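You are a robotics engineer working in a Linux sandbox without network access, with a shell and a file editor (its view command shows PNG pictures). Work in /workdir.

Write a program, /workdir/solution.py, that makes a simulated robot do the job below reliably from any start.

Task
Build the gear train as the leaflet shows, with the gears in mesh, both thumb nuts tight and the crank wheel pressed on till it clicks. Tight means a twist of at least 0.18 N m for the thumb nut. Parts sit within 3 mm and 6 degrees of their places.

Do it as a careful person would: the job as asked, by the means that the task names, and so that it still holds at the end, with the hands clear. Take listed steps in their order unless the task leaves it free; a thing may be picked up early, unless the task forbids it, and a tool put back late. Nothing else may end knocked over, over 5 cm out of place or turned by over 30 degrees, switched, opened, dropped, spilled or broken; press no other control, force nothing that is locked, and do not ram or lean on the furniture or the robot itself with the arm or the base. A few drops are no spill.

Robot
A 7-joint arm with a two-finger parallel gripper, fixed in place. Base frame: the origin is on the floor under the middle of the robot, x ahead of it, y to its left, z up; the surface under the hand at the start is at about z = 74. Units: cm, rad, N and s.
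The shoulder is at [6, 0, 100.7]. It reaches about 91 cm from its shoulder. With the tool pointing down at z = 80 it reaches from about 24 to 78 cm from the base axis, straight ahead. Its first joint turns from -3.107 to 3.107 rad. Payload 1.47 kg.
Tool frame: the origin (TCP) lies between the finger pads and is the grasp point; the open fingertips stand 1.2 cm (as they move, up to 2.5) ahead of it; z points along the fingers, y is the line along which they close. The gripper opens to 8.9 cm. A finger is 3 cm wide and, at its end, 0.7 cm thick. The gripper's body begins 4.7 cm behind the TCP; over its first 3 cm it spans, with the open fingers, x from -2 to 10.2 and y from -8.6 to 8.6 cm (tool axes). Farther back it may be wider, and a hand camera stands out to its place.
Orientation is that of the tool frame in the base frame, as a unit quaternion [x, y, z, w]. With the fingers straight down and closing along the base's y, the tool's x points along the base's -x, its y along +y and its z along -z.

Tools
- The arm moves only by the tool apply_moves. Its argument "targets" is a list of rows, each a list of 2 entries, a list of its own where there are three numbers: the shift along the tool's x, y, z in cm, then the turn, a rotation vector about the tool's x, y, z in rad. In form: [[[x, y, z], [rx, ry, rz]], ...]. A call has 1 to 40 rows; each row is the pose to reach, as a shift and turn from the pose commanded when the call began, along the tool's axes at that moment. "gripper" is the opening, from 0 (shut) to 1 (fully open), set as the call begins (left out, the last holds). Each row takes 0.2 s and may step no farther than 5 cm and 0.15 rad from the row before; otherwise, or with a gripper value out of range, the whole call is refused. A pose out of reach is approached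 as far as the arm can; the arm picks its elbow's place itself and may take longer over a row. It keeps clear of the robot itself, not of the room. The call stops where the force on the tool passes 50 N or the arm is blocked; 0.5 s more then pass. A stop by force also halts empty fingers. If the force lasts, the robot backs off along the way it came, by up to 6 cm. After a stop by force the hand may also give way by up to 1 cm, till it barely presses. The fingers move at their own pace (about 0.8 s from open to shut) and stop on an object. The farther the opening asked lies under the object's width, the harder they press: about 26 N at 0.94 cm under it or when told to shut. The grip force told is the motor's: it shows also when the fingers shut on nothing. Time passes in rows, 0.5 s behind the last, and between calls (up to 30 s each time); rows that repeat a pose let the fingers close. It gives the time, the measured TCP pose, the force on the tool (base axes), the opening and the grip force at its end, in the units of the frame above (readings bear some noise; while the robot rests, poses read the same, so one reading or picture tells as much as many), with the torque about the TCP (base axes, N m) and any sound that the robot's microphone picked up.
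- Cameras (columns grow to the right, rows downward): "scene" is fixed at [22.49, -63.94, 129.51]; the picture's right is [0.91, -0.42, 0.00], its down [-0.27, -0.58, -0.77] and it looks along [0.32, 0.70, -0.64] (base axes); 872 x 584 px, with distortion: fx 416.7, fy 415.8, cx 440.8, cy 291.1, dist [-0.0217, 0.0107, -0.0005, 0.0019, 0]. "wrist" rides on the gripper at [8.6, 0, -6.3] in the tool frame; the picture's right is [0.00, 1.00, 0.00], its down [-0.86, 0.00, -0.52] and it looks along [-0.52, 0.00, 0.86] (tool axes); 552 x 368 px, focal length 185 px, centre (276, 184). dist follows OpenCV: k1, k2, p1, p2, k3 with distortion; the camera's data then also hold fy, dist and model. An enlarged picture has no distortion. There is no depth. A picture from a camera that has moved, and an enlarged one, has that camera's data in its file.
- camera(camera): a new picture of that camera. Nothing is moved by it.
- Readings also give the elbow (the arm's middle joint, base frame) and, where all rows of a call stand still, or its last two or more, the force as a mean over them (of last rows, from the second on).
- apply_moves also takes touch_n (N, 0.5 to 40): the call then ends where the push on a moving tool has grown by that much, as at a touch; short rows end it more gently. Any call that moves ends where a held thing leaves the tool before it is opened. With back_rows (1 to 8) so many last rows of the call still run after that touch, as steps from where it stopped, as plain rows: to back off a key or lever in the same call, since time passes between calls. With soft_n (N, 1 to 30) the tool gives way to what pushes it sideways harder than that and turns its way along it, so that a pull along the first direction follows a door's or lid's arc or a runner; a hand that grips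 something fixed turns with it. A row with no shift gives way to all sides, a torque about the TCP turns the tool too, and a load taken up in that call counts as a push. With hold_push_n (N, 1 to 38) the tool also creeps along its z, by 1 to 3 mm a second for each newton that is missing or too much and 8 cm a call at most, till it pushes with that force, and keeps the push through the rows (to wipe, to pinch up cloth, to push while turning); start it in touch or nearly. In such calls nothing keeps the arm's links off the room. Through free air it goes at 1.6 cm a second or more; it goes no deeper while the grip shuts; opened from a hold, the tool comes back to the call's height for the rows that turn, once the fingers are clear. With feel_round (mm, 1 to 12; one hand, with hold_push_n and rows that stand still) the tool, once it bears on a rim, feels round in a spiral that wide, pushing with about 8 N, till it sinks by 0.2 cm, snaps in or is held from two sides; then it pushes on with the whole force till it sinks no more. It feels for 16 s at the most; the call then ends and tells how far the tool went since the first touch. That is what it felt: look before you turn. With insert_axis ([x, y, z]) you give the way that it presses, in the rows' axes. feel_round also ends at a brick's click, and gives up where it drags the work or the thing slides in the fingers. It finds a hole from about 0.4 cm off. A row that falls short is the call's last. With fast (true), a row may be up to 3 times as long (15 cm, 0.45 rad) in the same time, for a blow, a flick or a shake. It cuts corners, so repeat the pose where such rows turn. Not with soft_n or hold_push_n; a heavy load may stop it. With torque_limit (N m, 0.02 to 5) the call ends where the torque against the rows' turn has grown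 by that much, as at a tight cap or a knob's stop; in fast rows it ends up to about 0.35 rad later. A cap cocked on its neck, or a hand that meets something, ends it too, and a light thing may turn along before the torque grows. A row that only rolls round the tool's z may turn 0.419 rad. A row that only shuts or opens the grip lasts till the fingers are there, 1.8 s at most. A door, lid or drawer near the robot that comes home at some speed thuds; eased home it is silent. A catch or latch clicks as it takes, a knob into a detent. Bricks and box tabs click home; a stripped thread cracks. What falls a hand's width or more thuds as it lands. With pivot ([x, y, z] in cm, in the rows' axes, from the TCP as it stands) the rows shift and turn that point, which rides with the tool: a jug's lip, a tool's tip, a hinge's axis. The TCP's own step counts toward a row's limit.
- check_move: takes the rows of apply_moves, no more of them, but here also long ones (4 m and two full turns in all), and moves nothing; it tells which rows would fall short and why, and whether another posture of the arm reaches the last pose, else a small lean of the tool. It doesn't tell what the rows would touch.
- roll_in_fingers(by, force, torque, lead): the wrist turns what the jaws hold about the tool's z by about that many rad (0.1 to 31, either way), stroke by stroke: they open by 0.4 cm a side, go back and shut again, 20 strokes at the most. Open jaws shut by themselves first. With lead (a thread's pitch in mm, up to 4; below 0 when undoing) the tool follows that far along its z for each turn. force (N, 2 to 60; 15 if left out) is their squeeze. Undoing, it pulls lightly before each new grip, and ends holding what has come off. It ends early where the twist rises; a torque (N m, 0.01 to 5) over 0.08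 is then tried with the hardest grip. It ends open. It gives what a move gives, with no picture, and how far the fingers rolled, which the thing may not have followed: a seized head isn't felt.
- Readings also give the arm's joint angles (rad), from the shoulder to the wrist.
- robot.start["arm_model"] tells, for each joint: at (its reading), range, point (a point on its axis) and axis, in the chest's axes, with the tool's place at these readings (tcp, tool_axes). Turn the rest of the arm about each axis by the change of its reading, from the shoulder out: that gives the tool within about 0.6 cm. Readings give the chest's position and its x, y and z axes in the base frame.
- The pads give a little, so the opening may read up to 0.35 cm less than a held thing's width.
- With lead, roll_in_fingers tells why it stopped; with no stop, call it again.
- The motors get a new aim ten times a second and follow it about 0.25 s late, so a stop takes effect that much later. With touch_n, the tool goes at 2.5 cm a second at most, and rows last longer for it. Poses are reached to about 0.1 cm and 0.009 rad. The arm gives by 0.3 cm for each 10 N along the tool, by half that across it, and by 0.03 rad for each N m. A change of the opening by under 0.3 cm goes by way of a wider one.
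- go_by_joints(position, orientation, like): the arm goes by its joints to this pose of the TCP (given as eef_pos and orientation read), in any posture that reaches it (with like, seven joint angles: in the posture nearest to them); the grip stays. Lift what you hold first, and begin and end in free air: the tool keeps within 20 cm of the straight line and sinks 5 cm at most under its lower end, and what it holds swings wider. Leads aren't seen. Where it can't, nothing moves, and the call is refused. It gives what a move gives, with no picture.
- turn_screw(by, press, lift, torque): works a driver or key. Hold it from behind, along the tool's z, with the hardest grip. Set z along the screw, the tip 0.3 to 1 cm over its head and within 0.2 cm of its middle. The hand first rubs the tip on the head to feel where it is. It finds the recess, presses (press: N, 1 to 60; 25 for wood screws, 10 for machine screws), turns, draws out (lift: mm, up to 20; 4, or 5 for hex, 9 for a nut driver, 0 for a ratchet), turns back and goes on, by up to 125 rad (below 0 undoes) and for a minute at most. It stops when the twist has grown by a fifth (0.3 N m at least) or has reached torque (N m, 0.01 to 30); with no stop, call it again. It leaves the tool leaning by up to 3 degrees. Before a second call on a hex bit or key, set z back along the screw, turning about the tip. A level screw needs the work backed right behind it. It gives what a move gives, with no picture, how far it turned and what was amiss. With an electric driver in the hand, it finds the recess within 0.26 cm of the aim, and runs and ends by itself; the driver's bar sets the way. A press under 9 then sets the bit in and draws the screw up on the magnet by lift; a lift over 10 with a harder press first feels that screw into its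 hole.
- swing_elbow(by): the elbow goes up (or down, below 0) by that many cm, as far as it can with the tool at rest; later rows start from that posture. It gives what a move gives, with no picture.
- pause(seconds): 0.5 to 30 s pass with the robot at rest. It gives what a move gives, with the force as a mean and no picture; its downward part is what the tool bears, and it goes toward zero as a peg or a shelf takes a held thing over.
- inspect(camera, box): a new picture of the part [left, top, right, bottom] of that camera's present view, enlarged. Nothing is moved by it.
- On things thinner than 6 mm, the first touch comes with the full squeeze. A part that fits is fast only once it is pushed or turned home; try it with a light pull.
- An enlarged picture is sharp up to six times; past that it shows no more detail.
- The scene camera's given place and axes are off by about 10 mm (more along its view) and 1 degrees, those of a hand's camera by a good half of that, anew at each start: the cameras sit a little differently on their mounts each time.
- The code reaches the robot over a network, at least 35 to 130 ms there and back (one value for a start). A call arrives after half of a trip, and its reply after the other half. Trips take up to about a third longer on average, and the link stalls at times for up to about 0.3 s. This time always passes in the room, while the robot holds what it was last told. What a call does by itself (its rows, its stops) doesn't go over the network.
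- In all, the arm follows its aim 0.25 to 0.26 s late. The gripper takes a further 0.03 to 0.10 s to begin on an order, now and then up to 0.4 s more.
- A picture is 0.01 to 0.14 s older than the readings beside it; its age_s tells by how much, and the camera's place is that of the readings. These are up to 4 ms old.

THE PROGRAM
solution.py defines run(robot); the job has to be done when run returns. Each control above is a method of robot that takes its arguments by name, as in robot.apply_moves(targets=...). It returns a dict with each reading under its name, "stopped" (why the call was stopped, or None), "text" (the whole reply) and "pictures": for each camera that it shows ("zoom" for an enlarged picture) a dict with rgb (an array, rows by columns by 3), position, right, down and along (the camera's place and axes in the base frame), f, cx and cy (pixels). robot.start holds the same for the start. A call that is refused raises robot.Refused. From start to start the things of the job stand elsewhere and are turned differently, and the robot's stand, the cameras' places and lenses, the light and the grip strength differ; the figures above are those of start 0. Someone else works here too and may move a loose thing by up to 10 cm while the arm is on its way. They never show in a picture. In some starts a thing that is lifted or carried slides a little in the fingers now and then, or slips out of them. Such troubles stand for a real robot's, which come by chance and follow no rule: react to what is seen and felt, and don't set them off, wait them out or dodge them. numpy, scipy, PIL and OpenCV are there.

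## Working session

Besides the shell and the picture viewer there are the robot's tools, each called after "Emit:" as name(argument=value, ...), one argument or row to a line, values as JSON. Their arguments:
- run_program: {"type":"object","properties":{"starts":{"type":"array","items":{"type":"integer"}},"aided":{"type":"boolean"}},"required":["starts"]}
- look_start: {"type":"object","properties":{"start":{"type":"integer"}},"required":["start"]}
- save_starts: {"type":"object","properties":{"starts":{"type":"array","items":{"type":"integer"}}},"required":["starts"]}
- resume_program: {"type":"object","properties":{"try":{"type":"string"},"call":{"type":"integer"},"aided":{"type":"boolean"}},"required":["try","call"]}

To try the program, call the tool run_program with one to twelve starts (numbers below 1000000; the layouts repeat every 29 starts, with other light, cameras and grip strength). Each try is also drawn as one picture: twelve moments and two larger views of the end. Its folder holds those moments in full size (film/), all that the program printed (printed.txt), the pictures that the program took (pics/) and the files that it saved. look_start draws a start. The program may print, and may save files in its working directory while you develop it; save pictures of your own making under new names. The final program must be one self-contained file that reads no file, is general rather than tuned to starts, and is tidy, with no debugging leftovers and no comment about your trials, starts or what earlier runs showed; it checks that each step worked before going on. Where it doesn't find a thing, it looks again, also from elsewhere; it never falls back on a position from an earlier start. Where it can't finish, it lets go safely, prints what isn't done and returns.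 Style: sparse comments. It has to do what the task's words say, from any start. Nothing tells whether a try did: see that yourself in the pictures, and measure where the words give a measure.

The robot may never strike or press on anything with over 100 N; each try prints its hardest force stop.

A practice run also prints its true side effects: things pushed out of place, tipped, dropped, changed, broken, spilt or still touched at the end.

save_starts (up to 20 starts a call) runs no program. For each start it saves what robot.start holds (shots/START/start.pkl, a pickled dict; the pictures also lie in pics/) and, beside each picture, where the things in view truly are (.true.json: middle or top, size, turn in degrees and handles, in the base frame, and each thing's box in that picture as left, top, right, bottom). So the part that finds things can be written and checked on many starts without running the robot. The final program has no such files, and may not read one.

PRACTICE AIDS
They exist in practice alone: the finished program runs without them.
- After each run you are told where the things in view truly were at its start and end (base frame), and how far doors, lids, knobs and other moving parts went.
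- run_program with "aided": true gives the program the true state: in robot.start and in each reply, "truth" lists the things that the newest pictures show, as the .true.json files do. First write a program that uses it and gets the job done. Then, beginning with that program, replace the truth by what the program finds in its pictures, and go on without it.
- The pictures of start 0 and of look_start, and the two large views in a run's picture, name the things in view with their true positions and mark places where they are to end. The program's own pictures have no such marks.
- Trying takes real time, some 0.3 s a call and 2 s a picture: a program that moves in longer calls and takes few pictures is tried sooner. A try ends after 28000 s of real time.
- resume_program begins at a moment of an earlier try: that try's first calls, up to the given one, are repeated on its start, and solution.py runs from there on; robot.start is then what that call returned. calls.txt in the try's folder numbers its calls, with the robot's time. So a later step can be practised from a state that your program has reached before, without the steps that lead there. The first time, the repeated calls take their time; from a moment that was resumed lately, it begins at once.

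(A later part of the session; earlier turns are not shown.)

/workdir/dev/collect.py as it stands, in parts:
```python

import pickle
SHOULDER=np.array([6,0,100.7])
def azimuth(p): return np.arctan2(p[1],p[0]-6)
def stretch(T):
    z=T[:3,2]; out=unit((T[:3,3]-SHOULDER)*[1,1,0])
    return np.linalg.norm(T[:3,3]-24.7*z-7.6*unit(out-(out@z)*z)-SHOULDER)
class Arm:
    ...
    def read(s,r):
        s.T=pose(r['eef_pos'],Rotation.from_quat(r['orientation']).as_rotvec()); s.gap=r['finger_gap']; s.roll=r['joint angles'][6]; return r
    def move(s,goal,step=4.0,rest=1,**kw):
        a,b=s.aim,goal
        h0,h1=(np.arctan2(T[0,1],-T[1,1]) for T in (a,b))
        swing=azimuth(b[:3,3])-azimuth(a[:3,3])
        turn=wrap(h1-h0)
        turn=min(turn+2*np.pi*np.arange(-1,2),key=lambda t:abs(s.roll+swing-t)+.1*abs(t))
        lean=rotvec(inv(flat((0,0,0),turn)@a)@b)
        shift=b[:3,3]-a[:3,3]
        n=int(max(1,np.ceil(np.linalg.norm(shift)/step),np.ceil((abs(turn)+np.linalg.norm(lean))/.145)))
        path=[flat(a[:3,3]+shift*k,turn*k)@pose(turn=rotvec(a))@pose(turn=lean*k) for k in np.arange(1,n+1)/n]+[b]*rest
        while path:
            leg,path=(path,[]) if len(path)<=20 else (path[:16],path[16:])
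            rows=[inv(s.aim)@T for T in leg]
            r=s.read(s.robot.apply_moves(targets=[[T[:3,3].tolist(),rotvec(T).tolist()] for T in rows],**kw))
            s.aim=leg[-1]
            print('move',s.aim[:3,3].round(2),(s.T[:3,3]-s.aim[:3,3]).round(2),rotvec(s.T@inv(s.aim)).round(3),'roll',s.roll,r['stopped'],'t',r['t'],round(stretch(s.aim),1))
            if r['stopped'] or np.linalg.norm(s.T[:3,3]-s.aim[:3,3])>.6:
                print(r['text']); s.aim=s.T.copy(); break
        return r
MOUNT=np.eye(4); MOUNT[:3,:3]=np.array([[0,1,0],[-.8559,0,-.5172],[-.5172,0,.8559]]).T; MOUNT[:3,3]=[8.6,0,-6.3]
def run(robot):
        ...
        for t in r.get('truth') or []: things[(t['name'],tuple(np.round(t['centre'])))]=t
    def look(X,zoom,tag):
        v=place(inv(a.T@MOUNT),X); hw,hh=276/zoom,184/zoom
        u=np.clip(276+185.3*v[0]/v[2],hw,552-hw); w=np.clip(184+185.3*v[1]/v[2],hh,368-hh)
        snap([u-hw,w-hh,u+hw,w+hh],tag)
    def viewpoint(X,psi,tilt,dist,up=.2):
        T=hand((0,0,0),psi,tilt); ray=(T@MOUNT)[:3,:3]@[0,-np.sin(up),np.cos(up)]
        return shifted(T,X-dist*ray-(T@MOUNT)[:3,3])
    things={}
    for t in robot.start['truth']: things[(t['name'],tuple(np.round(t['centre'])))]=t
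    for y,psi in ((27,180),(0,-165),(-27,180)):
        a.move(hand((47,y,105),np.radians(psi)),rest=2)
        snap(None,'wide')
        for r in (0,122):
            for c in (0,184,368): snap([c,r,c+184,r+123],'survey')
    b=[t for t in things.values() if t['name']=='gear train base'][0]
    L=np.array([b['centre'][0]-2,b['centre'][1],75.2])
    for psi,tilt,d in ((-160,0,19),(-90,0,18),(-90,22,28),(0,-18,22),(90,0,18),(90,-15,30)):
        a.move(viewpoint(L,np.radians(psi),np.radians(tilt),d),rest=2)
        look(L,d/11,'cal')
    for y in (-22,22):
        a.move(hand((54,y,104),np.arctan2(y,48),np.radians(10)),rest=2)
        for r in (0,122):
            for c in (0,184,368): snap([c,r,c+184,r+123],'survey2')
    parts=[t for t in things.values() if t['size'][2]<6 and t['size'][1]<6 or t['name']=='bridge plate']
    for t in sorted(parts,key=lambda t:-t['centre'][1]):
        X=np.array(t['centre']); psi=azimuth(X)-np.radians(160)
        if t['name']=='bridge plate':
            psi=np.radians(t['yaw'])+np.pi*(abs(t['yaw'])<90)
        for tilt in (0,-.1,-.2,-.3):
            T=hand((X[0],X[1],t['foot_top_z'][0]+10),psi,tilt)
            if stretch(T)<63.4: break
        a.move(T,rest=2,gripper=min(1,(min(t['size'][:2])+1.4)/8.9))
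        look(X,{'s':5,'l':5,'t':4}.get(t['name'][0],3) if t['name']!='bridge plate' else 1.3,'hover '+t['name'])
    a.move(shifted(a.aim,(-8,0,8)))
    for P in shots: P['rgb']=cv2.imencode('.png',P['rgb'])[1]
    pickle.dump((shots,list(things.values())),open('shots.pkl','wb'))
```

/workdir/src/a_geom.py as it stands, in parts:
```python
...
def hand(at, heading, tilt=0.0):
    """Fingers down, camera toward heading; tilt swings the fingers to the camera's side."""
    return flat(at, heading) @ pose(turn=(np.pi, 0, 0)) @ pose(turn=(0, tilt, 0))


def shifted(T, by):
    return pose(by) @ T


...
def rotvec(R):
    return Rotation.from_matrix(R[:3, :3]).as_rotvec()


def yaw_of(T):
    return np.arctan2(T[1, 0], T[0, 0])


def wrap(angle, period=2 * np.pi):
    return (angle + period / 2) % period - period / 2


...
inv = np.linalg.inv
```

Emit:
run_program(
  starts=[12,5],
  aided=true,
)

```text
start 12: the program ran to its end; ended at 70 s after 74 calls; force stops 0; side effects: none; picture: runs/009_start12/film.png
truly, at the start (base frame, cm): short spacer middle [44.7, 35.9, 74.5], turned 75.0 degrees; long spacer middle [66.4, 22.3, 74.9], turned -78.0 degrees; drive pinion middle [74.8, 4.9, 76.7], turned 93.0 degrees; yellow double gear middle [40.5, 18.7, 74.9], turned 136.0 degrees; red double gear middle [44.3, 27.4, 74.9], turned 93.0 degrees; blue output gear middle [68.9, 37.2, 75.0], turned -85.0 degrees; bridge plate middle [62.7, -22.2, 74.8], turned 3.0 degrees; thumb nut middle [40.0, 2.3, 74.7], turned 97.0 degrees; thumb nut middle [47.9, 5.0, 74.7], turned 149.0 degrees; crank wheel middle [68.2, -12.9, 75.9], turned -155.0 degrees; gear tray middle [61.0, 33.0, 74.6], turned -90.0 degrees
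truly, at the end (base frame, cm): short spacer middle [44.7, 35.9, 74.5], turned 75.0 degrees; long spacer middle [66.4, 22.3, 74.9], turned -78.0 degrees; drive pinion middle [74.8, 4.9, 76.7], turned 93.0 degrees; yellow double gear middle [40.5, 18.7, 74.9], turned 136.0 degrees; red double gear middle [44.3, 27.4, 74.9], turned 93.0 degrees; blue output gear middle [68.9, 37.2, 75.0], turned -85.0 degrees; bridge plate middle [62.7, -22.2, 74.8], turned 3.0 degrees; thumb nut middle [40.0, 2.3, 74.7], turned 97.0 degrees; thumb nut middle [47.9, 5.0, 74.7], turned 149.0 degrees; crank wheel middle [68.2, -12.9, 75.9], turned -155.0 degrees; fittings tray middle [62.5, -17.2, 74.6], turned -87.0 degrees; gear train base middle [58.0, 8.0, 77.3], turned -90.0 degrees; gear train leaflet middle [88.1, 7.0, 87.3], turned -89.0 degrees
 43.8
move [56.   15.13 96.01] [-0.05  0.01 -0.02] [ 0.002  0.001 -0.   ] roll -0.656 None t 32.9 50.9
move [ 54. -22. 104.] [-0.03 -0.05  0.09] [0.001 0.    0.003] roll 0.435 None t 37.4 48.7
move [ 54.  22. 104.] [-0.01 -0.39 -0.08] [ 0.001  0.    -0.003] roll 0.3 None t 41.3 48.7
move [64.84 33.05 89.75] [-0.08 -0.1  -0.06] [ 0.004  0.004 -0.001] roll 2.375 None t 45.9 60.3
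move [68.9 37.2 84.4] [-1.1  -1.11  1.3 ] [-0.018  0.01   0.169] roll 3.046 None t 47.6 61.4
t: 47.6
eef_pos: [67.8, 36.09, 85.7]
orientation: [-0.5, 0.861, 0.044, 0.078]
force: [0.7, -0.1, -0.3]
torque: [-0.03, 0.0, -0.01]
finger_gap: 6.77
finger_force: 0.0
joint angles: [3.058, -1.44, -1.539, 1.035, -1.459, 1.484, 3.046]
elbow: [35.33, 2.75, 104.6]
out of reach, approached as far as the arm can: row 5 (row 5: joint 1, 7 at its end (1 is at the shoulder); short by 0.6 cm and 0.052 rad)
joints allow a turn about the tool's z of: [0.0, -6.109]
chest position: [0.01, -0.0, 100.7]
chest axes: [[1.0, -0.0001, 0.0], [0.0001, 1.0, 0.0], [0.0, 0.0, 1.0]]
move [44.7 35.9 84. ] [ 8.7  -0.28  0.55] [ 0.062 -0.028 -0.009] roll 3.063 None t 49.4 45.9
t: 49.4
eef_pos: [53.4, 35.62, 84.55]
orientation: [-0.517, 0.855, 0.019, 0.028]
force: [-0.6, 0.1, -0.6]
torque: [0.01, 0.0, 0.02]
finger_gap: 2.8
finger_force: 0.1
joint angles: [3.063, -0.7, -2.264, 1.714, -0.606, 0.96, 3.063]
elbow: [27.7, 2.45, 120.74]
out of reach, approached as far as the arm can: row 4 (row 4: joint 1, 7 at its end (1 is at the shoulder); short by 1.0 cm and 0.017 rad)
joints allow a turn about the tool's z of: [0.0, -6.283]
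chest position: [0.01, -0.0, 100.7]
chest axes: [[1.0, 0.0, 0.0], [0.0, 1.0, 0.0], [0.0, 0.0, 1.0]]
move [44.3 27.4 84. ] [-0.06  0.16  0.16] [ 0.003  0.004 -0.001] roll 3.047 None t 51.3 40.3
move [66.4 22.3 84. ] [0.14 0.12 0.2 ] [0.003 0.003 0.004] roll 3.049 None t 53.6 57.3
move [40.5 18.7 84. ] [-0.02  0.12 -0.03] [0.006 0.007 0.001] roll 2.705 None t 56.1 32.6
move [47.9  5.  84. ] [ 0.21  0.04 -0.02] [0.001 0.004 0.002] roll 2.864 None t 58.0 35.5
move [74.8  4.9 84. ] [ 0.1   0.2  -0.03] [ 0.005  0.003 -0.001] roll 3.0 None t 60.6 61.9
move [40.   2.3 84. ] [0.39 0.31 0.13] [0.006 0.001 0.004] roll 2.564 None t 63.5 27.7
move [ 68.2 -12.9  84.4] [ 0.18  0.12 -0.01] [0.004 0.002 0.004] roll 3.025 None t 66.4 56.6
move [ 62.7 -22.2  84.4] [ 0.26  0.2  -0.02] [0.006 0.002 0.004] roll 2.943 None t 68.1 53.9
move [ 54.7 -22.2  92.4] [ 0.3   0.09 -0.13] [0.006 0.002 0.004] roll 2.803 None t 69.6 48.8

start 5: the program ran to its end; ended at 65 s after 71 calls; force stops 0; side effects: none; picture: runs/009_start5/film.png
truly, at the start (base frame, cm): short spacer middle [76.6, 10.6, 74.5], turned -129.0 degrees; long spacer middle [43.8, 40.5, 74.9], turned -158.0 degrees; drive pinion middle [42.9, 6.6, 76.7], turned 2.0 degrees; yellow double gear middle [53.1, 37.2, 75.3], turned -88.0 degrees; red double gear middle [73.1, 18.3, 74.9], turned -53.0 degrees; blue output gear middle [68.9, 37.2, 75.0], turned -85.0 degrees; bridge plate middle [63.6, -21.2, 74.8], turned 6.0 degrees; thumb nut middle [44.3, -0.5, 74.7], turned 101.0 degrees; thumb nut middle [73.7, 5.6, 74.7], turned 5.0 degrees; crank wheel middle [68.5, -11.6, 75.9], turned -152.0 degrees; gear train base middle [58.0, 8.0, 77.3], turned -90.0 degrees; fittings tray middle [63.0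, -16.3, 74.6], turned -83.0 degrees
truly, at the end (base frame, cm): short spacer middle [76.6, 10.6, 74.5], turned -129.0 degrees; long spacer middle [43.8, 40.5, 74.9], turned -158.0 degrees; drive pinion middle [42.9, 6.6, 76.7], turned 2.0 degrees; yellow double gear middle [53.1, 37.2, 75.3], turned -88.0 degrees; red double gear middle [73.1, 18.3, 74.9], turned -53.0 degrees; blue output gear middle [68.9, 37.2, 75.0], turned -85.0 degrees; bridge plate middle [63.6, -21.2, 74.8], turned 6.0 degrees; thumb nut middle [44.3, -0.5, 74.7], turned 101.0 degrees; thumb nut middle [73.7, 5.6, 74.7], turned 5.0 degrees; crank wheel middle [68.5, -11.6, 75.9], turned -152.0 degrees; fittings tray middle [63.0, -16.3, 74.6], turned -83.0 degrees; gear train base middle [58.0, 8.0, 77.3], turned -90.0 degrees
move [ 47.  27. 105.] [-0.33  0.26  0.01] [-0. -0.  0.] roll 2.986 None t 2.7 50.6
move [ 47.   0. 105.] [-0.24 -0.05  0.29] [ 0.003 -0.004 -0.001] roll 2.169 None t 6.0 44.2
move [ 47. -27. 105.] [ 0.17 -0.02 -0.28] [-0.002 -0.002  0.   ] roll 2.054 None t 9.4 50.6
move [58.07  8.75 86.79] [-0.05  0.2   0.1 ] [-0.002 -0.     0.001] roll 2.309 None t 13.6 46.5
move [56.   10.54 85.85] [ 0.05 -0.03  0.04] [ 0.004  0.001 -0.003] roll 1.176 None t 16.6 44.6
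move [56.   14.75 94.12] [-0.06 -0.03  0.34] [-0.001  0.002  0.001] roll 1.461 None t 18.3 51.0
move [59.32  8.   89.28] [0.11 0.11 0.01] [-0.     0.001 -0.002] roll -0.202 None t 22.7 56.1
move [56.    5.46 85.85] [ 0.    0.03 -0.02] [-0.     0.     0.003] roll -1.691 None t 26.5 43.8
move [56.   15.13 96.01] [ 0.   -0.05  0.07] [ 0.001 -0.003 -0.002] roll -1.281 None t 28.4 50.9
move [ 54. -22. 104.] [0.1  0.   0.14] [ 0.001 -0.002  0.003] roll -0.136 None t 33.0 48.7
move [ 54.  22. 104.] [ 0.22  0.23 -0.02] [-0.001 -0.002 -0.003] roll -0.026 None t 37.0 48.7
move [43.8 40.5 84. ] [0.   0.19 0.01] [-0.001  0.002  0.003] roll 2.395 None t 42.7 48.5
move [53.1 37.2 84.4] [ 0.13  0.13 -0.17] [0.002 0.005 0.005] roll 2.4 None t 44.5 53.1
move [68.9 37.2 84.4] [ 0.12  0.07 -0.05] [0.001 0.003 0.002] roll 2.454 None t 46.5 61.4
move [73.1 18.3 84. ] [0.04 0.31 0.08] [0.001 0.003 0.   ] roll 2.529 None t 48.7 62.5
move [76.6 10.6 84. ] [ 0.02  0.38 -0.21] [-0.001  0.001  0.003] roll 2.475 None t 50.5 61.9
move [42.9  6.6 84. ] [ 0.16 -0.02 -0.38] [0.002 0.001 0.002] roll 2.325 None t 53.5 30.9
move [73.7  5.6 84. ] [-0.09 -0.2  -0.14] [0.001 0.004 0.004] roll 2.475 None t 56.3 60.9
move [44.3 -0.5 84. ] [0.25 0.2  0.04] [-0.004 -0.001 -0.   ] roll 2.361 None t 59.1 31.7
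move [ 68.5 -11.6  84.4] [-0.14 -0.18  0.07] [-0.     0.     0.005] roll 2.402 None t 61.7 56.6
move [ 63.6 -21.2  84.4] [ 0.07  0.13 -0.1 ] [-0.002 -0.     0.003] roll 2.262 None t 63.5 54.4
move [ 55.6 -21.2  92.4] [0.17 0.22 0.11] [-0.    -0.     0.001] roll 2.248 None t 65.2 49.2
```

```bash
cd /workdir; python - <<'E'
s=open('dev/collect.py').read()
s=s.replace("s.roll=r['joint angles'][6]; return r","s.roll=r['joint angles'][6]; s.q=np.array(r['joint angles']); s.el=r['elbow']; return r")
s=s.replace("print('move',s.aim[:3,3].round(2),(s.T[:3,3]-s.aim[:3,3]).round(2),rotvec(s.T@inv(s.aim)).round(3),'roll',s.roll,r['stopped'],'t',r['t'],round(stretch(s.aim),1))","print('move',s.aim[:3,3].round(1),'az',azimuth(s.aim[:3,3]).round(2),'q7nom',wrap(azimuth(s.aim[:3,3])-yaw_of(s.aim)).round(2),'q',s.q.round(2),'el',s.el,r['stopped'],'t',r['t'])")
s=s.replace("import pickle","import pickle\nnp.set_printoptions(suppress=True,linewidth=200)")
s=s.replace("    things={}\n","    things={}\n    print(a.q,a.el)\n")
open('dev/collect.py','w').write(s)
E
cat src/a_geom.py dev/collect.py > solution.py
```

```text
(no output)
```

Emit:
run_program(
  starts=[41,7],
  aided=true,
)

```text
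start 41: the program ran to its end; ended at 74 s after 74 calls; force stops 0; side effects: none; picture: runs/010_start41/film.png
truly, at the start (base frame, cm): short spacer middle [44.7, 35.9, 74.5], turned 75.0 degrees; long spacer middle [66.4, 22.3, 74.9], turned -78.0 degrees; drive pinion middle [74.8, 4.9, 76.7], turned 93.0 degrees; yellow double gear middle [40.5, 18.7, 74.9], turned 136.0 degrees; red double gear middle [44.3, 27.4, 74.9], turned 93.0 degrees; blue output gear middle [68.9, 37.2, 75.0], turned -85.0 degrees; bridge plate middle [62.7, -22.2, 74.8], turned 3.0 degrees; thumb nut middle [40.0, 2.3, 74.7], turned 97.0 degrees; thumb nut middle [47.9, 5.0, 74.7], turned 149.0 degrees; crank wheel middle [68.2, -12.9, 75.9], turned -155.0 degrees; gear tray middle [61.0, 33.0, 74.6], turned -90.0 degrees; gear train base middle [58.0, 8.0, 77.3], turned -90.0 degrees
truly, at the end (base frame, cm): short spacer middle [44.7, 35.9, 74.5], turned 75.0 degrees; long spacer middle [66.4, 22.3, 74.9], turned -78.0 degrees; drive pinion middle [74.8, 4.9, 76.7], turned 93.0 degrees; red double gear middle [44.3, 27.4, 74.9], turned 93.0 degrees; bridge plate middle [62.7, -22.2, 74.8], turned 3.0 degrees; thumb nut middle [40.0, 2.3, 74.7], turned 97.0 degrees; thumb nut middle [47.9, 5.0, 74.7], turned 149.0 degrees; crank wheel middle [68.2, -12.9, 75.9], turned -155.0 degrees; fittings tray middle [62.5, -17.2, 74.6], turned -87.0 degrees; gear train base middle [58.0, 8.0, 77.3], turned -90.0 degrees
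4 -0.75] el [22.13, -20.01, 115.22] None t 32.2
move [56.  15.1 96. ] az 0.29 q7nom -1.28 q [ 2.48 -0.82 -1.64  1.67 -0.97  1.66 -0.63] el [26.64, -8.76, 120.61] None t 34.2
move [ 54. -22. 104.] az -0.43 q7nom 0.0 q [ 1.37 -0.67 -1.42  1.8  -0.75  1.33  0.51] el [7.63, -18.4, 124.21] None t 38.8
move [ 54.  22. 104.] az 0.43 q7nom 0.0 q [ 2.18 -0.5  -1.48  1.83 -0.58  1.22  0.4 ] el [18.16, -8.26, 126.16] None t 42.9
move [62.5 30.7 92.8] az 0.5 q7nom -1.99 q [ 2.97 -1.06 -1.81  1.22 -1.05  1.55 -1.52] el [32.59, 0.38, 113.95] None t 47.6
move [68.9 37.2 84.4] az 0.53 q7nom 2.79 q [ 3.06 -1.41 -1.57  1.07 -1.49  1.48 -2.77] el [35.38, 2.98, 105.25] None t 50.4
t: 50.4
eef_pos: [67.75, 36.13, 85.76]
orientation: [-0.306, 0.948, 0.027, 0.082]
force: [-0.3, 0.3, -0.2]
torque: [-0.04, 0.01, -0.02]
finger_gap: 6.8
finger_force: 0.0
joint angles: [3.063, -1.412, -1.574, 1.066, -1.491, 1.482, -2.773]
elbow: [35.38, 2.98, 105.25]
out of reach, approached as far as the arm can: row 11 (row 11: joint 1 at its end (1 is at the shoulder); short by 1.1 cm and 0.122 rad)
joints allow a turn about the tool's z of: [5.76, -0.175]
chest position: [-0.0, -0.02, 100.72]
chest axes: [[1.0, 0.0, 0.0], [0.0, 1.0, 0.0], [0.0, 0.0, 1.0]]
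move [44.7 35.9 84. ] az 0.75 q7nom 2.79 q [ 2.77 -1.4  -1.48  1.88 -1.38  1.6  -2.72] el [34.77, -5.75, 105.77] None t 52.8
move [44.3 27.4 84. ] az 0.62 q7nom 2.79 q [ 2.49 -1.41 -1.44  2.1  -1.36  1.6  -2.65] el [31.99, -13.34, 106.47] None t 54.6
move [66.4 22.3 84. ] az 0.35 q7nom 2.79 q [ 2.74 -1.41 -1.55  1.32 -1.42  1.63 -2.93] el [34.56, -6.2, 105.22] None t 57.0
move [40.5 18.7 84. ] az 0.5 q7nom 2.79 q [ 2.15 -1.44 -1.37  2.38 -1.34  1.61 -2.58] el [25.74, -21.54, 105.31] None t 59.6
move [47.9  5.  84. ] az 0.12 q7nom 2.79 q [ 1.86 -1.47 -1.39  2.28 -1.38  1.64 -2.6 ] el [19.39, -26.44, 104.55] None t 61.5
move [74.8  4.9 84. ] az 0.07 q7nom 2.79 q [ 2.68 -1.51 -1.42  0.96 -1.61  1.72 -3.06] el [34.64, -8.31, 103.14] None t 64.3
move [40.   2.3 84. ] az 0.07 q7nom 2.79 q [ 1.65 -1.7  -1.28  2.54 -1.4   1.83 -2.51] el [13.17, -28.77, 98.58] None t 67.3
move [ 68.2 -12.9  84.4] az -0.2 q7nom 2.79 q [ 2.19 -1.55 -1.37  1.33 -1.59  1.77 -2.91] el [27.24, -20.92, 102.45] None t 70.2
move [ 62.7 -22.2  84.4] az -0.37 q7nom 2.72 q [ 1.93 -1.57 -1.35  1.49 -1.59  1.78 -2.93] el [21.02, -26.08, 101.54] None t 72.0
move [ 54.7 -22.2  92.4] az -0.43 q7nom 2.66 q [ 1.71 -1.51 -1.2   1.73 -1.44  1.92 -2.86] el [14.64, -28.38, 104.59] None t 73.6

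start 7: the program ran to its end; ended at 64 s after 74 calls; force stops 0; side effects: none; picture: runs/010_start7/film.png
truly, at the start (base frame, cm): short spacer middle [52.0, 12.8, 74.5], turned -100.0 degrees; long spacer middle [45.8, 7.4, 74.9], turned -34.0 degrees; drive pinion middle [76.5, -6.4, 76.7], turned -165.0 degrees; yellow double gear middle [38.8, 13.8, 74.9], turned -35.0 degrees; red double gear middle [61.0, 27.2, 75.3], turned -90.0 degrees; blue output gear middle [68.9, 27.2, 75.0], turned -85.0 degrees; bridge plate middle [66.1, -44.7, 74.4], turned 160.0 degrees; thumb nut middle [38.3, -5.4, 74.7], turned 140.0 degrees; thumb nut middle [42.1, 2.8, 74.7], turned -31.0 degrees; crank wheel middle [74.2, -12.5, 75.5], turned 128.0 degrees; gear tray middle [61.0, 23.0, 74.6], turned -90.0 degrees
truly, at the end (base frame, cm): short spacer middle [52.0, 12.8, 74.5], turned -100.0 degrees; long spacer middle [45.8, 7.4, 74.9], turned -34.0 degrees; drive pinion middle [76.5, -6.4, 76.7], turned -165.0 degrees; yellow double gear middle [38.8, 13.8, 74.9], turned -35.0 degrees; red double gear middle [61.0, 27.2, 75.3], turned -90.0 degrees; blue output gear middle [68.9, 27.2, 75.0], turned -85.0 degrees; bridge plate middle [66.1, -44.7, 74.4], turned 160.0 degrees; thumb nut middle [38.3, -5.4, 74.7], turned 140.0 degrees; thumb nut middle [42.1, 2.8, 74.7], turned -31.0 degrees; crank wheel middle [74.2, -12.5, 75.5], turned 128.0 degrees; fittings tray middle [62.0, -27.0, 74.6], turned -90.0 degrees
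.2  0.4 85.9] az 0.01 q7nom 1.14 q [ 2.22 -0.42 -2.14  2.05 -0.45  0.91  1.47] el [18.32, -8.91, 126.45] None t 17.8
move [56.   0.5 85.8] az 0.01 q7nom 1.58 q [ 2.3  -0.37 -2.23  2.07 -0.38  0.88  1.85] el [18.13, -7.65, 126.84] None t 19.4
move [56.   4.7 94.1] az 0.09 q7nom 1.67 q [ 2.57 -0.31 -2.22  1.87 -0.63  1.29  2.16] el [18.32, -2.87, 127.76] None t 21.0
move [59.3 -2.  89.3] az -0.04 q7nom -0.04 q [ 2.43 -0.78 -2.16  1.45 -0.56  1.57  0.32] el [26.29, -11.51, 119.52] None t 25.3
move [56.  -4.5 85.8] az -0.09 q7nom -1.66 q [ 1.88 -0.81 -1.76  2.   -0.89  1.15 -1.06] el [17.34, -19.28, 120.7] None t 28.9
move [56.   5.1 96. ] az 0.1 q7nom -1.47 q [ 2.19 -0.58 -1.71  1.83 -0.81  1.44 -0.88] el [20.13, -10.71, 125.0] None t 30.7
move [ 54. -22. 104.] az -0.43 q7nom 0.0 q [ 1.32 -0.24 -1.63  1.84 -0.29  1.13  0.2 ] el [9.15, -8.26, 128.85] None t 35.2
move [ 54.  22. 104.] az 0.43 q7nom 0.0 q [ 1.4   0.04 -0.98  1.85  0.04  1.09 -0.03] el [11.1, 3.46, 129.79] None t 38.7
move [59.3 26.  89.1] az 0.45 q7nom 2.13 q [ 1.22  0.78 -1.05  1.55  0.66  1.24  1.74] el [18.08, 19.53, 119.61] None t 42.9
move [61.  27.2 84.4] az 0.46 q7nom 2.79 q [ 1.19  0.94 -1.07  1.5   0.85  1.22  2.33] el [19.73, 21.46, 116.17] None t 44.8
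move [68.9 27.2 84.4] az 0.41 q7nom 2.79 q [ 0.87  1.12 -0.97  1.01  0.86  1.37  2.46] el [26.92, 18.12, 110.85] None t 46.3
move [38.8 13.8 84. ] az 0.4 q7nom 2.79 q [ 2.2   0.65 -1.8   2.57  0.83  0.94  2.17] el [0.05, 16.8, 124.65] None t 49.1
move [52.  12.8 84. ] az 0.27 q7nom 2.79 q [ 1.47  0.66 -1.31  2.13  0.8   0.99  2.23] el [12.78, 18.83, 122.95] None t 50.9
move [45.8  7.4 84. ] az 0.18 q7nom 2.79 q [ 1.75  0.58 -1.6   2.41  0.78  0.92  2.22] el [8.31, 16.61, 125.36] None t 52.5
move [42.1  2.8 84. ] az 0.08 q7nom 2.79 q [ 1.87  0.62 -1.78  2.55  0.8   0.92  2.19] el [6.29, 16.83, 125.34] None t 54.0
move [38.3 -5.4 84. ] az -0.17 q7nom 2.79 q [ 1.81  0.66 -1.94  2.67  0.8   0.92  2.19] el [6.78, 16.92, 125.03] None t 55.6
move [76.5 -6.4 84. ] az -0.09 q7nom 2.79 q [ 0.33  1.1  -0.88  1.02  0.85  1.24  2.45] el [33.48, 5.01, 110.83] None t 58.6
move [ 74.2 -12.5  84. ] az -0.18 q7nom 2.79 q [ 0.21  1.12 -0.88  0.93  0.8   1.37  2.5 ] el [34.19, 1.98, 110.14] None t 60.1
move [ 66.1 -44.7  84. ] az -0.64 q7nom 2.85 q [-0.31  1.21 -0.89  0.82  0.95  1.22  2.53] el [31.97, -12.66, 107.99] None t 62.9
move [ 58.1 -44.7  92. ] az -0.71 q7nom 2.78 q [-0.11  0.92 -1.04  1.26  0.92  1.23  2.34] el [30.21, -7.16, 116.63] None t 64.3
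```

```bash
cd /workdir; head -20 runs/010_start41/printed.txt;  head -20 runs/010_start7/printed.txt
```

```text
[ 0.824 -0.126  0.024  2.103  0.003  1.164 -2.295] [6.92, 1.14, 130.39]
move [ 47.  27. 105.] az 0.58 q7nom -2.56 q [ 0.68  0.04 -0.11  1.76  0.    1.34 -2.56] el [11.29, 3.5, 129.75] None t 1.8
move [ 47.   0. 105.] az 0.0 q7nom 2.88 q [ 1.18 -0.47 -0.96  2.03 -0.39  1.41 -3.06] el [5.94, -11.56, 128.28] None t 5.2
move [ 47. -27. 105.] az -0.58 q7nom 2.56 q [ 1.39 -0.98 -1.25  1.67 -0.94  1.78 -3.06] el [6.79, -24.02, 118.34] None t 8.6
move [58.1  8.8 86.8] az 0.17 q7nom 2.96 q [ 2.19 -1.05 -1.65  1.86 -1.08  1.36 -2.65] el [24.75, -17.61, 115.0] None t 12.8
move [57.1  9.6 86.4] az 0.19 q7nom -0.99 q [ 2.25 -0.71 -1.88  1.95 -0.78  1.09 -0.47] el [22.67, -12.58, 122.12] None t 16.8
move [56.2 10.4 85.9] az 0.2 q7nom 1.34 q [ 2.52 -0.41 -2.25  2.01 -0.4   0.9   1.63] el [20.06, -5.37, 126.05] None t 20.7
move [56.  10.5 85.8] az 0.21 q7nom 1.78 q [ 2.57 -0.39 -2.31  2.02 -0.36  0.89  2.04] el [20.05, -4.31, 126.5] None t 22.3
move [56.  14.7 94.1] az 0.29 q7nom 1.86 q [ 2.82 -0.48 -2.21  1.69 -0.7   1.45  2.36] el [22.47, -1.38, 125.33] None t 24.1
move [59.3  8.  89.3] az 0.15 q7nom 0.15 q [ 2.52 -0.95 -1.94  1.4  -0.7   1.65  0.58] el [28.8, -10.6, 116.45] None t 28.5
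move [56.   5.5 85.8] az 0.11 q7nom -1.46 q [ 2.05 -1.05 -1.61  1.98 -1.1   1.34 -0.75] el [22.13, -20.01, 115.22] None t 32.2
move [56.  15.1 96. ] az 0.29 q7nom -1.28 q [ 2.48 -0.82 -1.64  1.67 -0.97  1.66 -0.63] el [26.64, -8.76, 120.61] None t 34.2
move [ 54. -22. 104.] az -0.43 q7nom 0.0 q [ 1.37 -0.67 -1.42  1.8  -0.75  1.33  0.51] el [7.63, -18.4, 124.21] None t 38.8
move [ 54.  22. 104.] az 0.43 q7nom 0.0 q [ 2.18 -0.5  -1.48  1.83 -0.58  1.22  0.4 ] el [18.16, -8.26, 126.16] None t 42.9
move [62.5 30.7 92.8] az 0.5 q7nom -1.99 q [ 2.97 -1.06 -1.81  1.22 -1.05  1.55 -1.52] el [32.59, 0.38, 113.95] None t 47.6
move [68.9 37.2 84.4] az 0.53 q7nom 2.79 q [ 3.06 -1.41 -1.57  1.07 -1.49  1.48 -2.77] el [35.38, 2.98, 105.25] None t 50.4
t: 50.4
eef_pos: [67.75, 36.13, 85.76]
orientation: [-0.306, 0.948, 0.027, 0.082]
force: [-0.3, 0.3, -0.2]
[ 0.707  0.03   0.033  1.73  -0.002  1.382 -2.402] [10.51, 4.08, 129.6]
move [ 47.  27. 105.] az 0.58 q7nom -2.56 q [ 0.62  0.03 -0.04  1.77  0.    1.34 -2.56] el [11.05, 3.71, 129.95] None t 1.4
move [ 47.   0. 105.] az 0.0 q7nom 2.88 q [ 1.18 -0.48 -0.96  2.04 -0.39  1.41 -3.06] el [5.66, -11.6, 128.26] None t 4.2
move [ 47. -27. 105.] az -0.58 q7nom 2.56 q [ 1.38 -0.98 -1.25  1.68 -0.94  1.77 -3.06] el [6.49, -23.92, 118.57] None t 7.0
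move [58.1 -1.2 86.8] az -0.02 q7nom 2.77 q [ 1.98 -1.09 -1.6   1.89 -1.12  1.4  -2.81] el [21.22, -22.04, 114.19] None t 10.2
move [57.1 -0.4 86.4] az -0.01 q7nom -1.19 q [ 2.   -0.77 -1.81  1.96 -0.84  1.13 -0.62] el [19.37, -17.2, 120.97] None t 14.1
move [56.2  0.4 85.9] az 0.01 q7nom 1.14 q [ 2.22 -0.42 -2.14  2.05 -0.45  0.91  1.47] el [18.32, -8.91, 126.45] None t 17.8
move [56.   0.5 85.8] az 0.01 q7nom 1.58 q [ 2.3  -0.37 -2.23  2.07 -0.38  0.88  1.85] el [18.13, -7.65, 126.84] None t 19.4
move [56.   4.7 94.1] az 0.09 q7nom 1.67 q [ 2.57 -0.31 -2.22  1.87 -0.63  1.29  2.16] el [18.32, -2.87, 127.76] None t 21.0
move [59.3 -2.  89.3] az -0.04 q7nom -0.04 q [ 2.43 -0.78 -2.16  1.45 -0.56  1.57  0.32] el [26.29, -11.51, 119.52] None t 25.3
move [56.  -4.5 85.8] az -0.09 q7nom -1.66 q [ 1.88 -0.81 -1.76  2.   -0.89  1.15 -1.06] el [17.34, -19.28, 120.7] None t 28.9
move [56.   5.1 96. ] az 0.1 q7nom -1.47 q [ 2.19 -0.58 -1.71  1.83 -0.81  1.44 -0.88] el [20.13, -10.71, 125.0] None t 30.7
move [ 54. -22. 104.] az -0.43 q7nom 0.0 q [ 1.32 -0.24 -1.63  1.84 -0.29  1.13  0.2 ] el [9.15, -8.26, 128.85] None t 35.2
move [ 54.  22. 104.] az 0.43 q7nom 0.0 q [ 1.4   0.04 -0.98  1.85  0.04  1.09 -0.03] el [11.1, 3.46, 129.79] None t 38.7
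move [59.3 26.  89.1] az 0.45 q7nom 2.13 q [ 1.22  0.78 -1.05  1.55  0.66  1.24  1.74] el [18.08, 19.53, 119.61] None t 42.9
move [61.  27.2 84.4] az 0.46 q7nom 2.79 q [ 1.19  0.94 -1.07  1.5   0.85  1.22  2.33] el [19.73, 21.46, 116.17] None t 44.8
move [68.9 27.2 84.4] az 0.41 q7nom 2.79 q [ 0.87  1.12 -0.97  1.01  0.86  1.37  2.46] el [26.92, 18.12, 110.85] None t 46.3
move [38.8 13.8 84. ] az 0.4 q7nom 2.79 q [ 2.2   0.65 -1.8   2.57  0.83  0.94  2.17] el [0.05, 16.8, 124.65] None t 49.1
move [52.  12.8 84. ] az 0.27 q7nom 2.79 q [ 1.47  0.66 -1.31  2.13  0.8   0.99  2.23] el [12.78, 18.83, 122.95] None t 50.9
move [45.8  7.4 84. ] az 0.18 q7nom 2.79 q [ 1.75  0.58 -1.6   2.41  0.78  0.92  2.22] el [8.31, 16.61, 125.36] None t 52.5
```

```bash
cd /workdir; python - <<'E'
s=open('dev/collect.py').read()
s=s.replace("MOUNT=np.eye(4);","""    def travel(s,goal):
        az=azimuth(goal[:3,3])
        r=s.read(s.robot.go_by_joints(position=goal[:3,3].tolist(),orientation=Rotation.from_matrix(goal[:3,:3]).as_quat().tolist(),like=[az,.4,0,1.6,0,1.2,wrap(az-yaw_of(goal))]))
        s.aim=goal
        print('travel',s.aim[:3,3].round(1),(s.T[:3,3]-s.aim[:3,3]).round(2),rotvec(s.T@inv(s.aim)).round(3),'az',round(az,2),'q7nom',wrap(az-yaw_of(s.aim)).round(2),'q',s.q.round(2),'el',s.el,r['stopped'],'t',r['t'])
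        if r['t']<6: print(r['text'])
MOUNT=np.eye(4);""")
s=s.replace("'az',azimuth(s.aim[:3,3]).round(2),","(s.T[:3,3]-s.aim[:3,3]).round(2),'az',azimuth(s.aim[:3,3]).round(2),")
s=s.replace("a.move(hand((47,y,105),np.radians(psi)),rest=2)","a.travel(hand((47,y,105),np.radians(psi))); a.move(a.aim)")
s=s.replace("a.move(viewpoint(L,np.radians(psi),np.radians(tilt),d),rest=2)","a.travel(viewpoint(L,np.radians(psi),np.radians(tilt),d))")
s=s.replace("a.move(hand((54,y,104),np.arctan2(y,48),np.radians(10)),rest=2)","a.travel(hand((54,y,104),np.arctan2(y,48),np.radians(10)))")
s=s.replace("        a.move(T,rest=2,gripper","        a.move(shifted(a.aim,(-2,0,89-a.aim[2,3])),rest=0); a.travel(shifted(T,(-3,0,89-T[2,3])))\n        a.move(T,rest=2,gripper")
s=s.replace("    a.move(shifted(a.aim,(-8,0,8)))\n","    a.move(shifted(a.aim,(-8,0,8)))\n")
open('dev/collect.py','w').write(s)
E
cat src/a_geom.py dev/collect.py > solution.py
```

```text
(no output)
```

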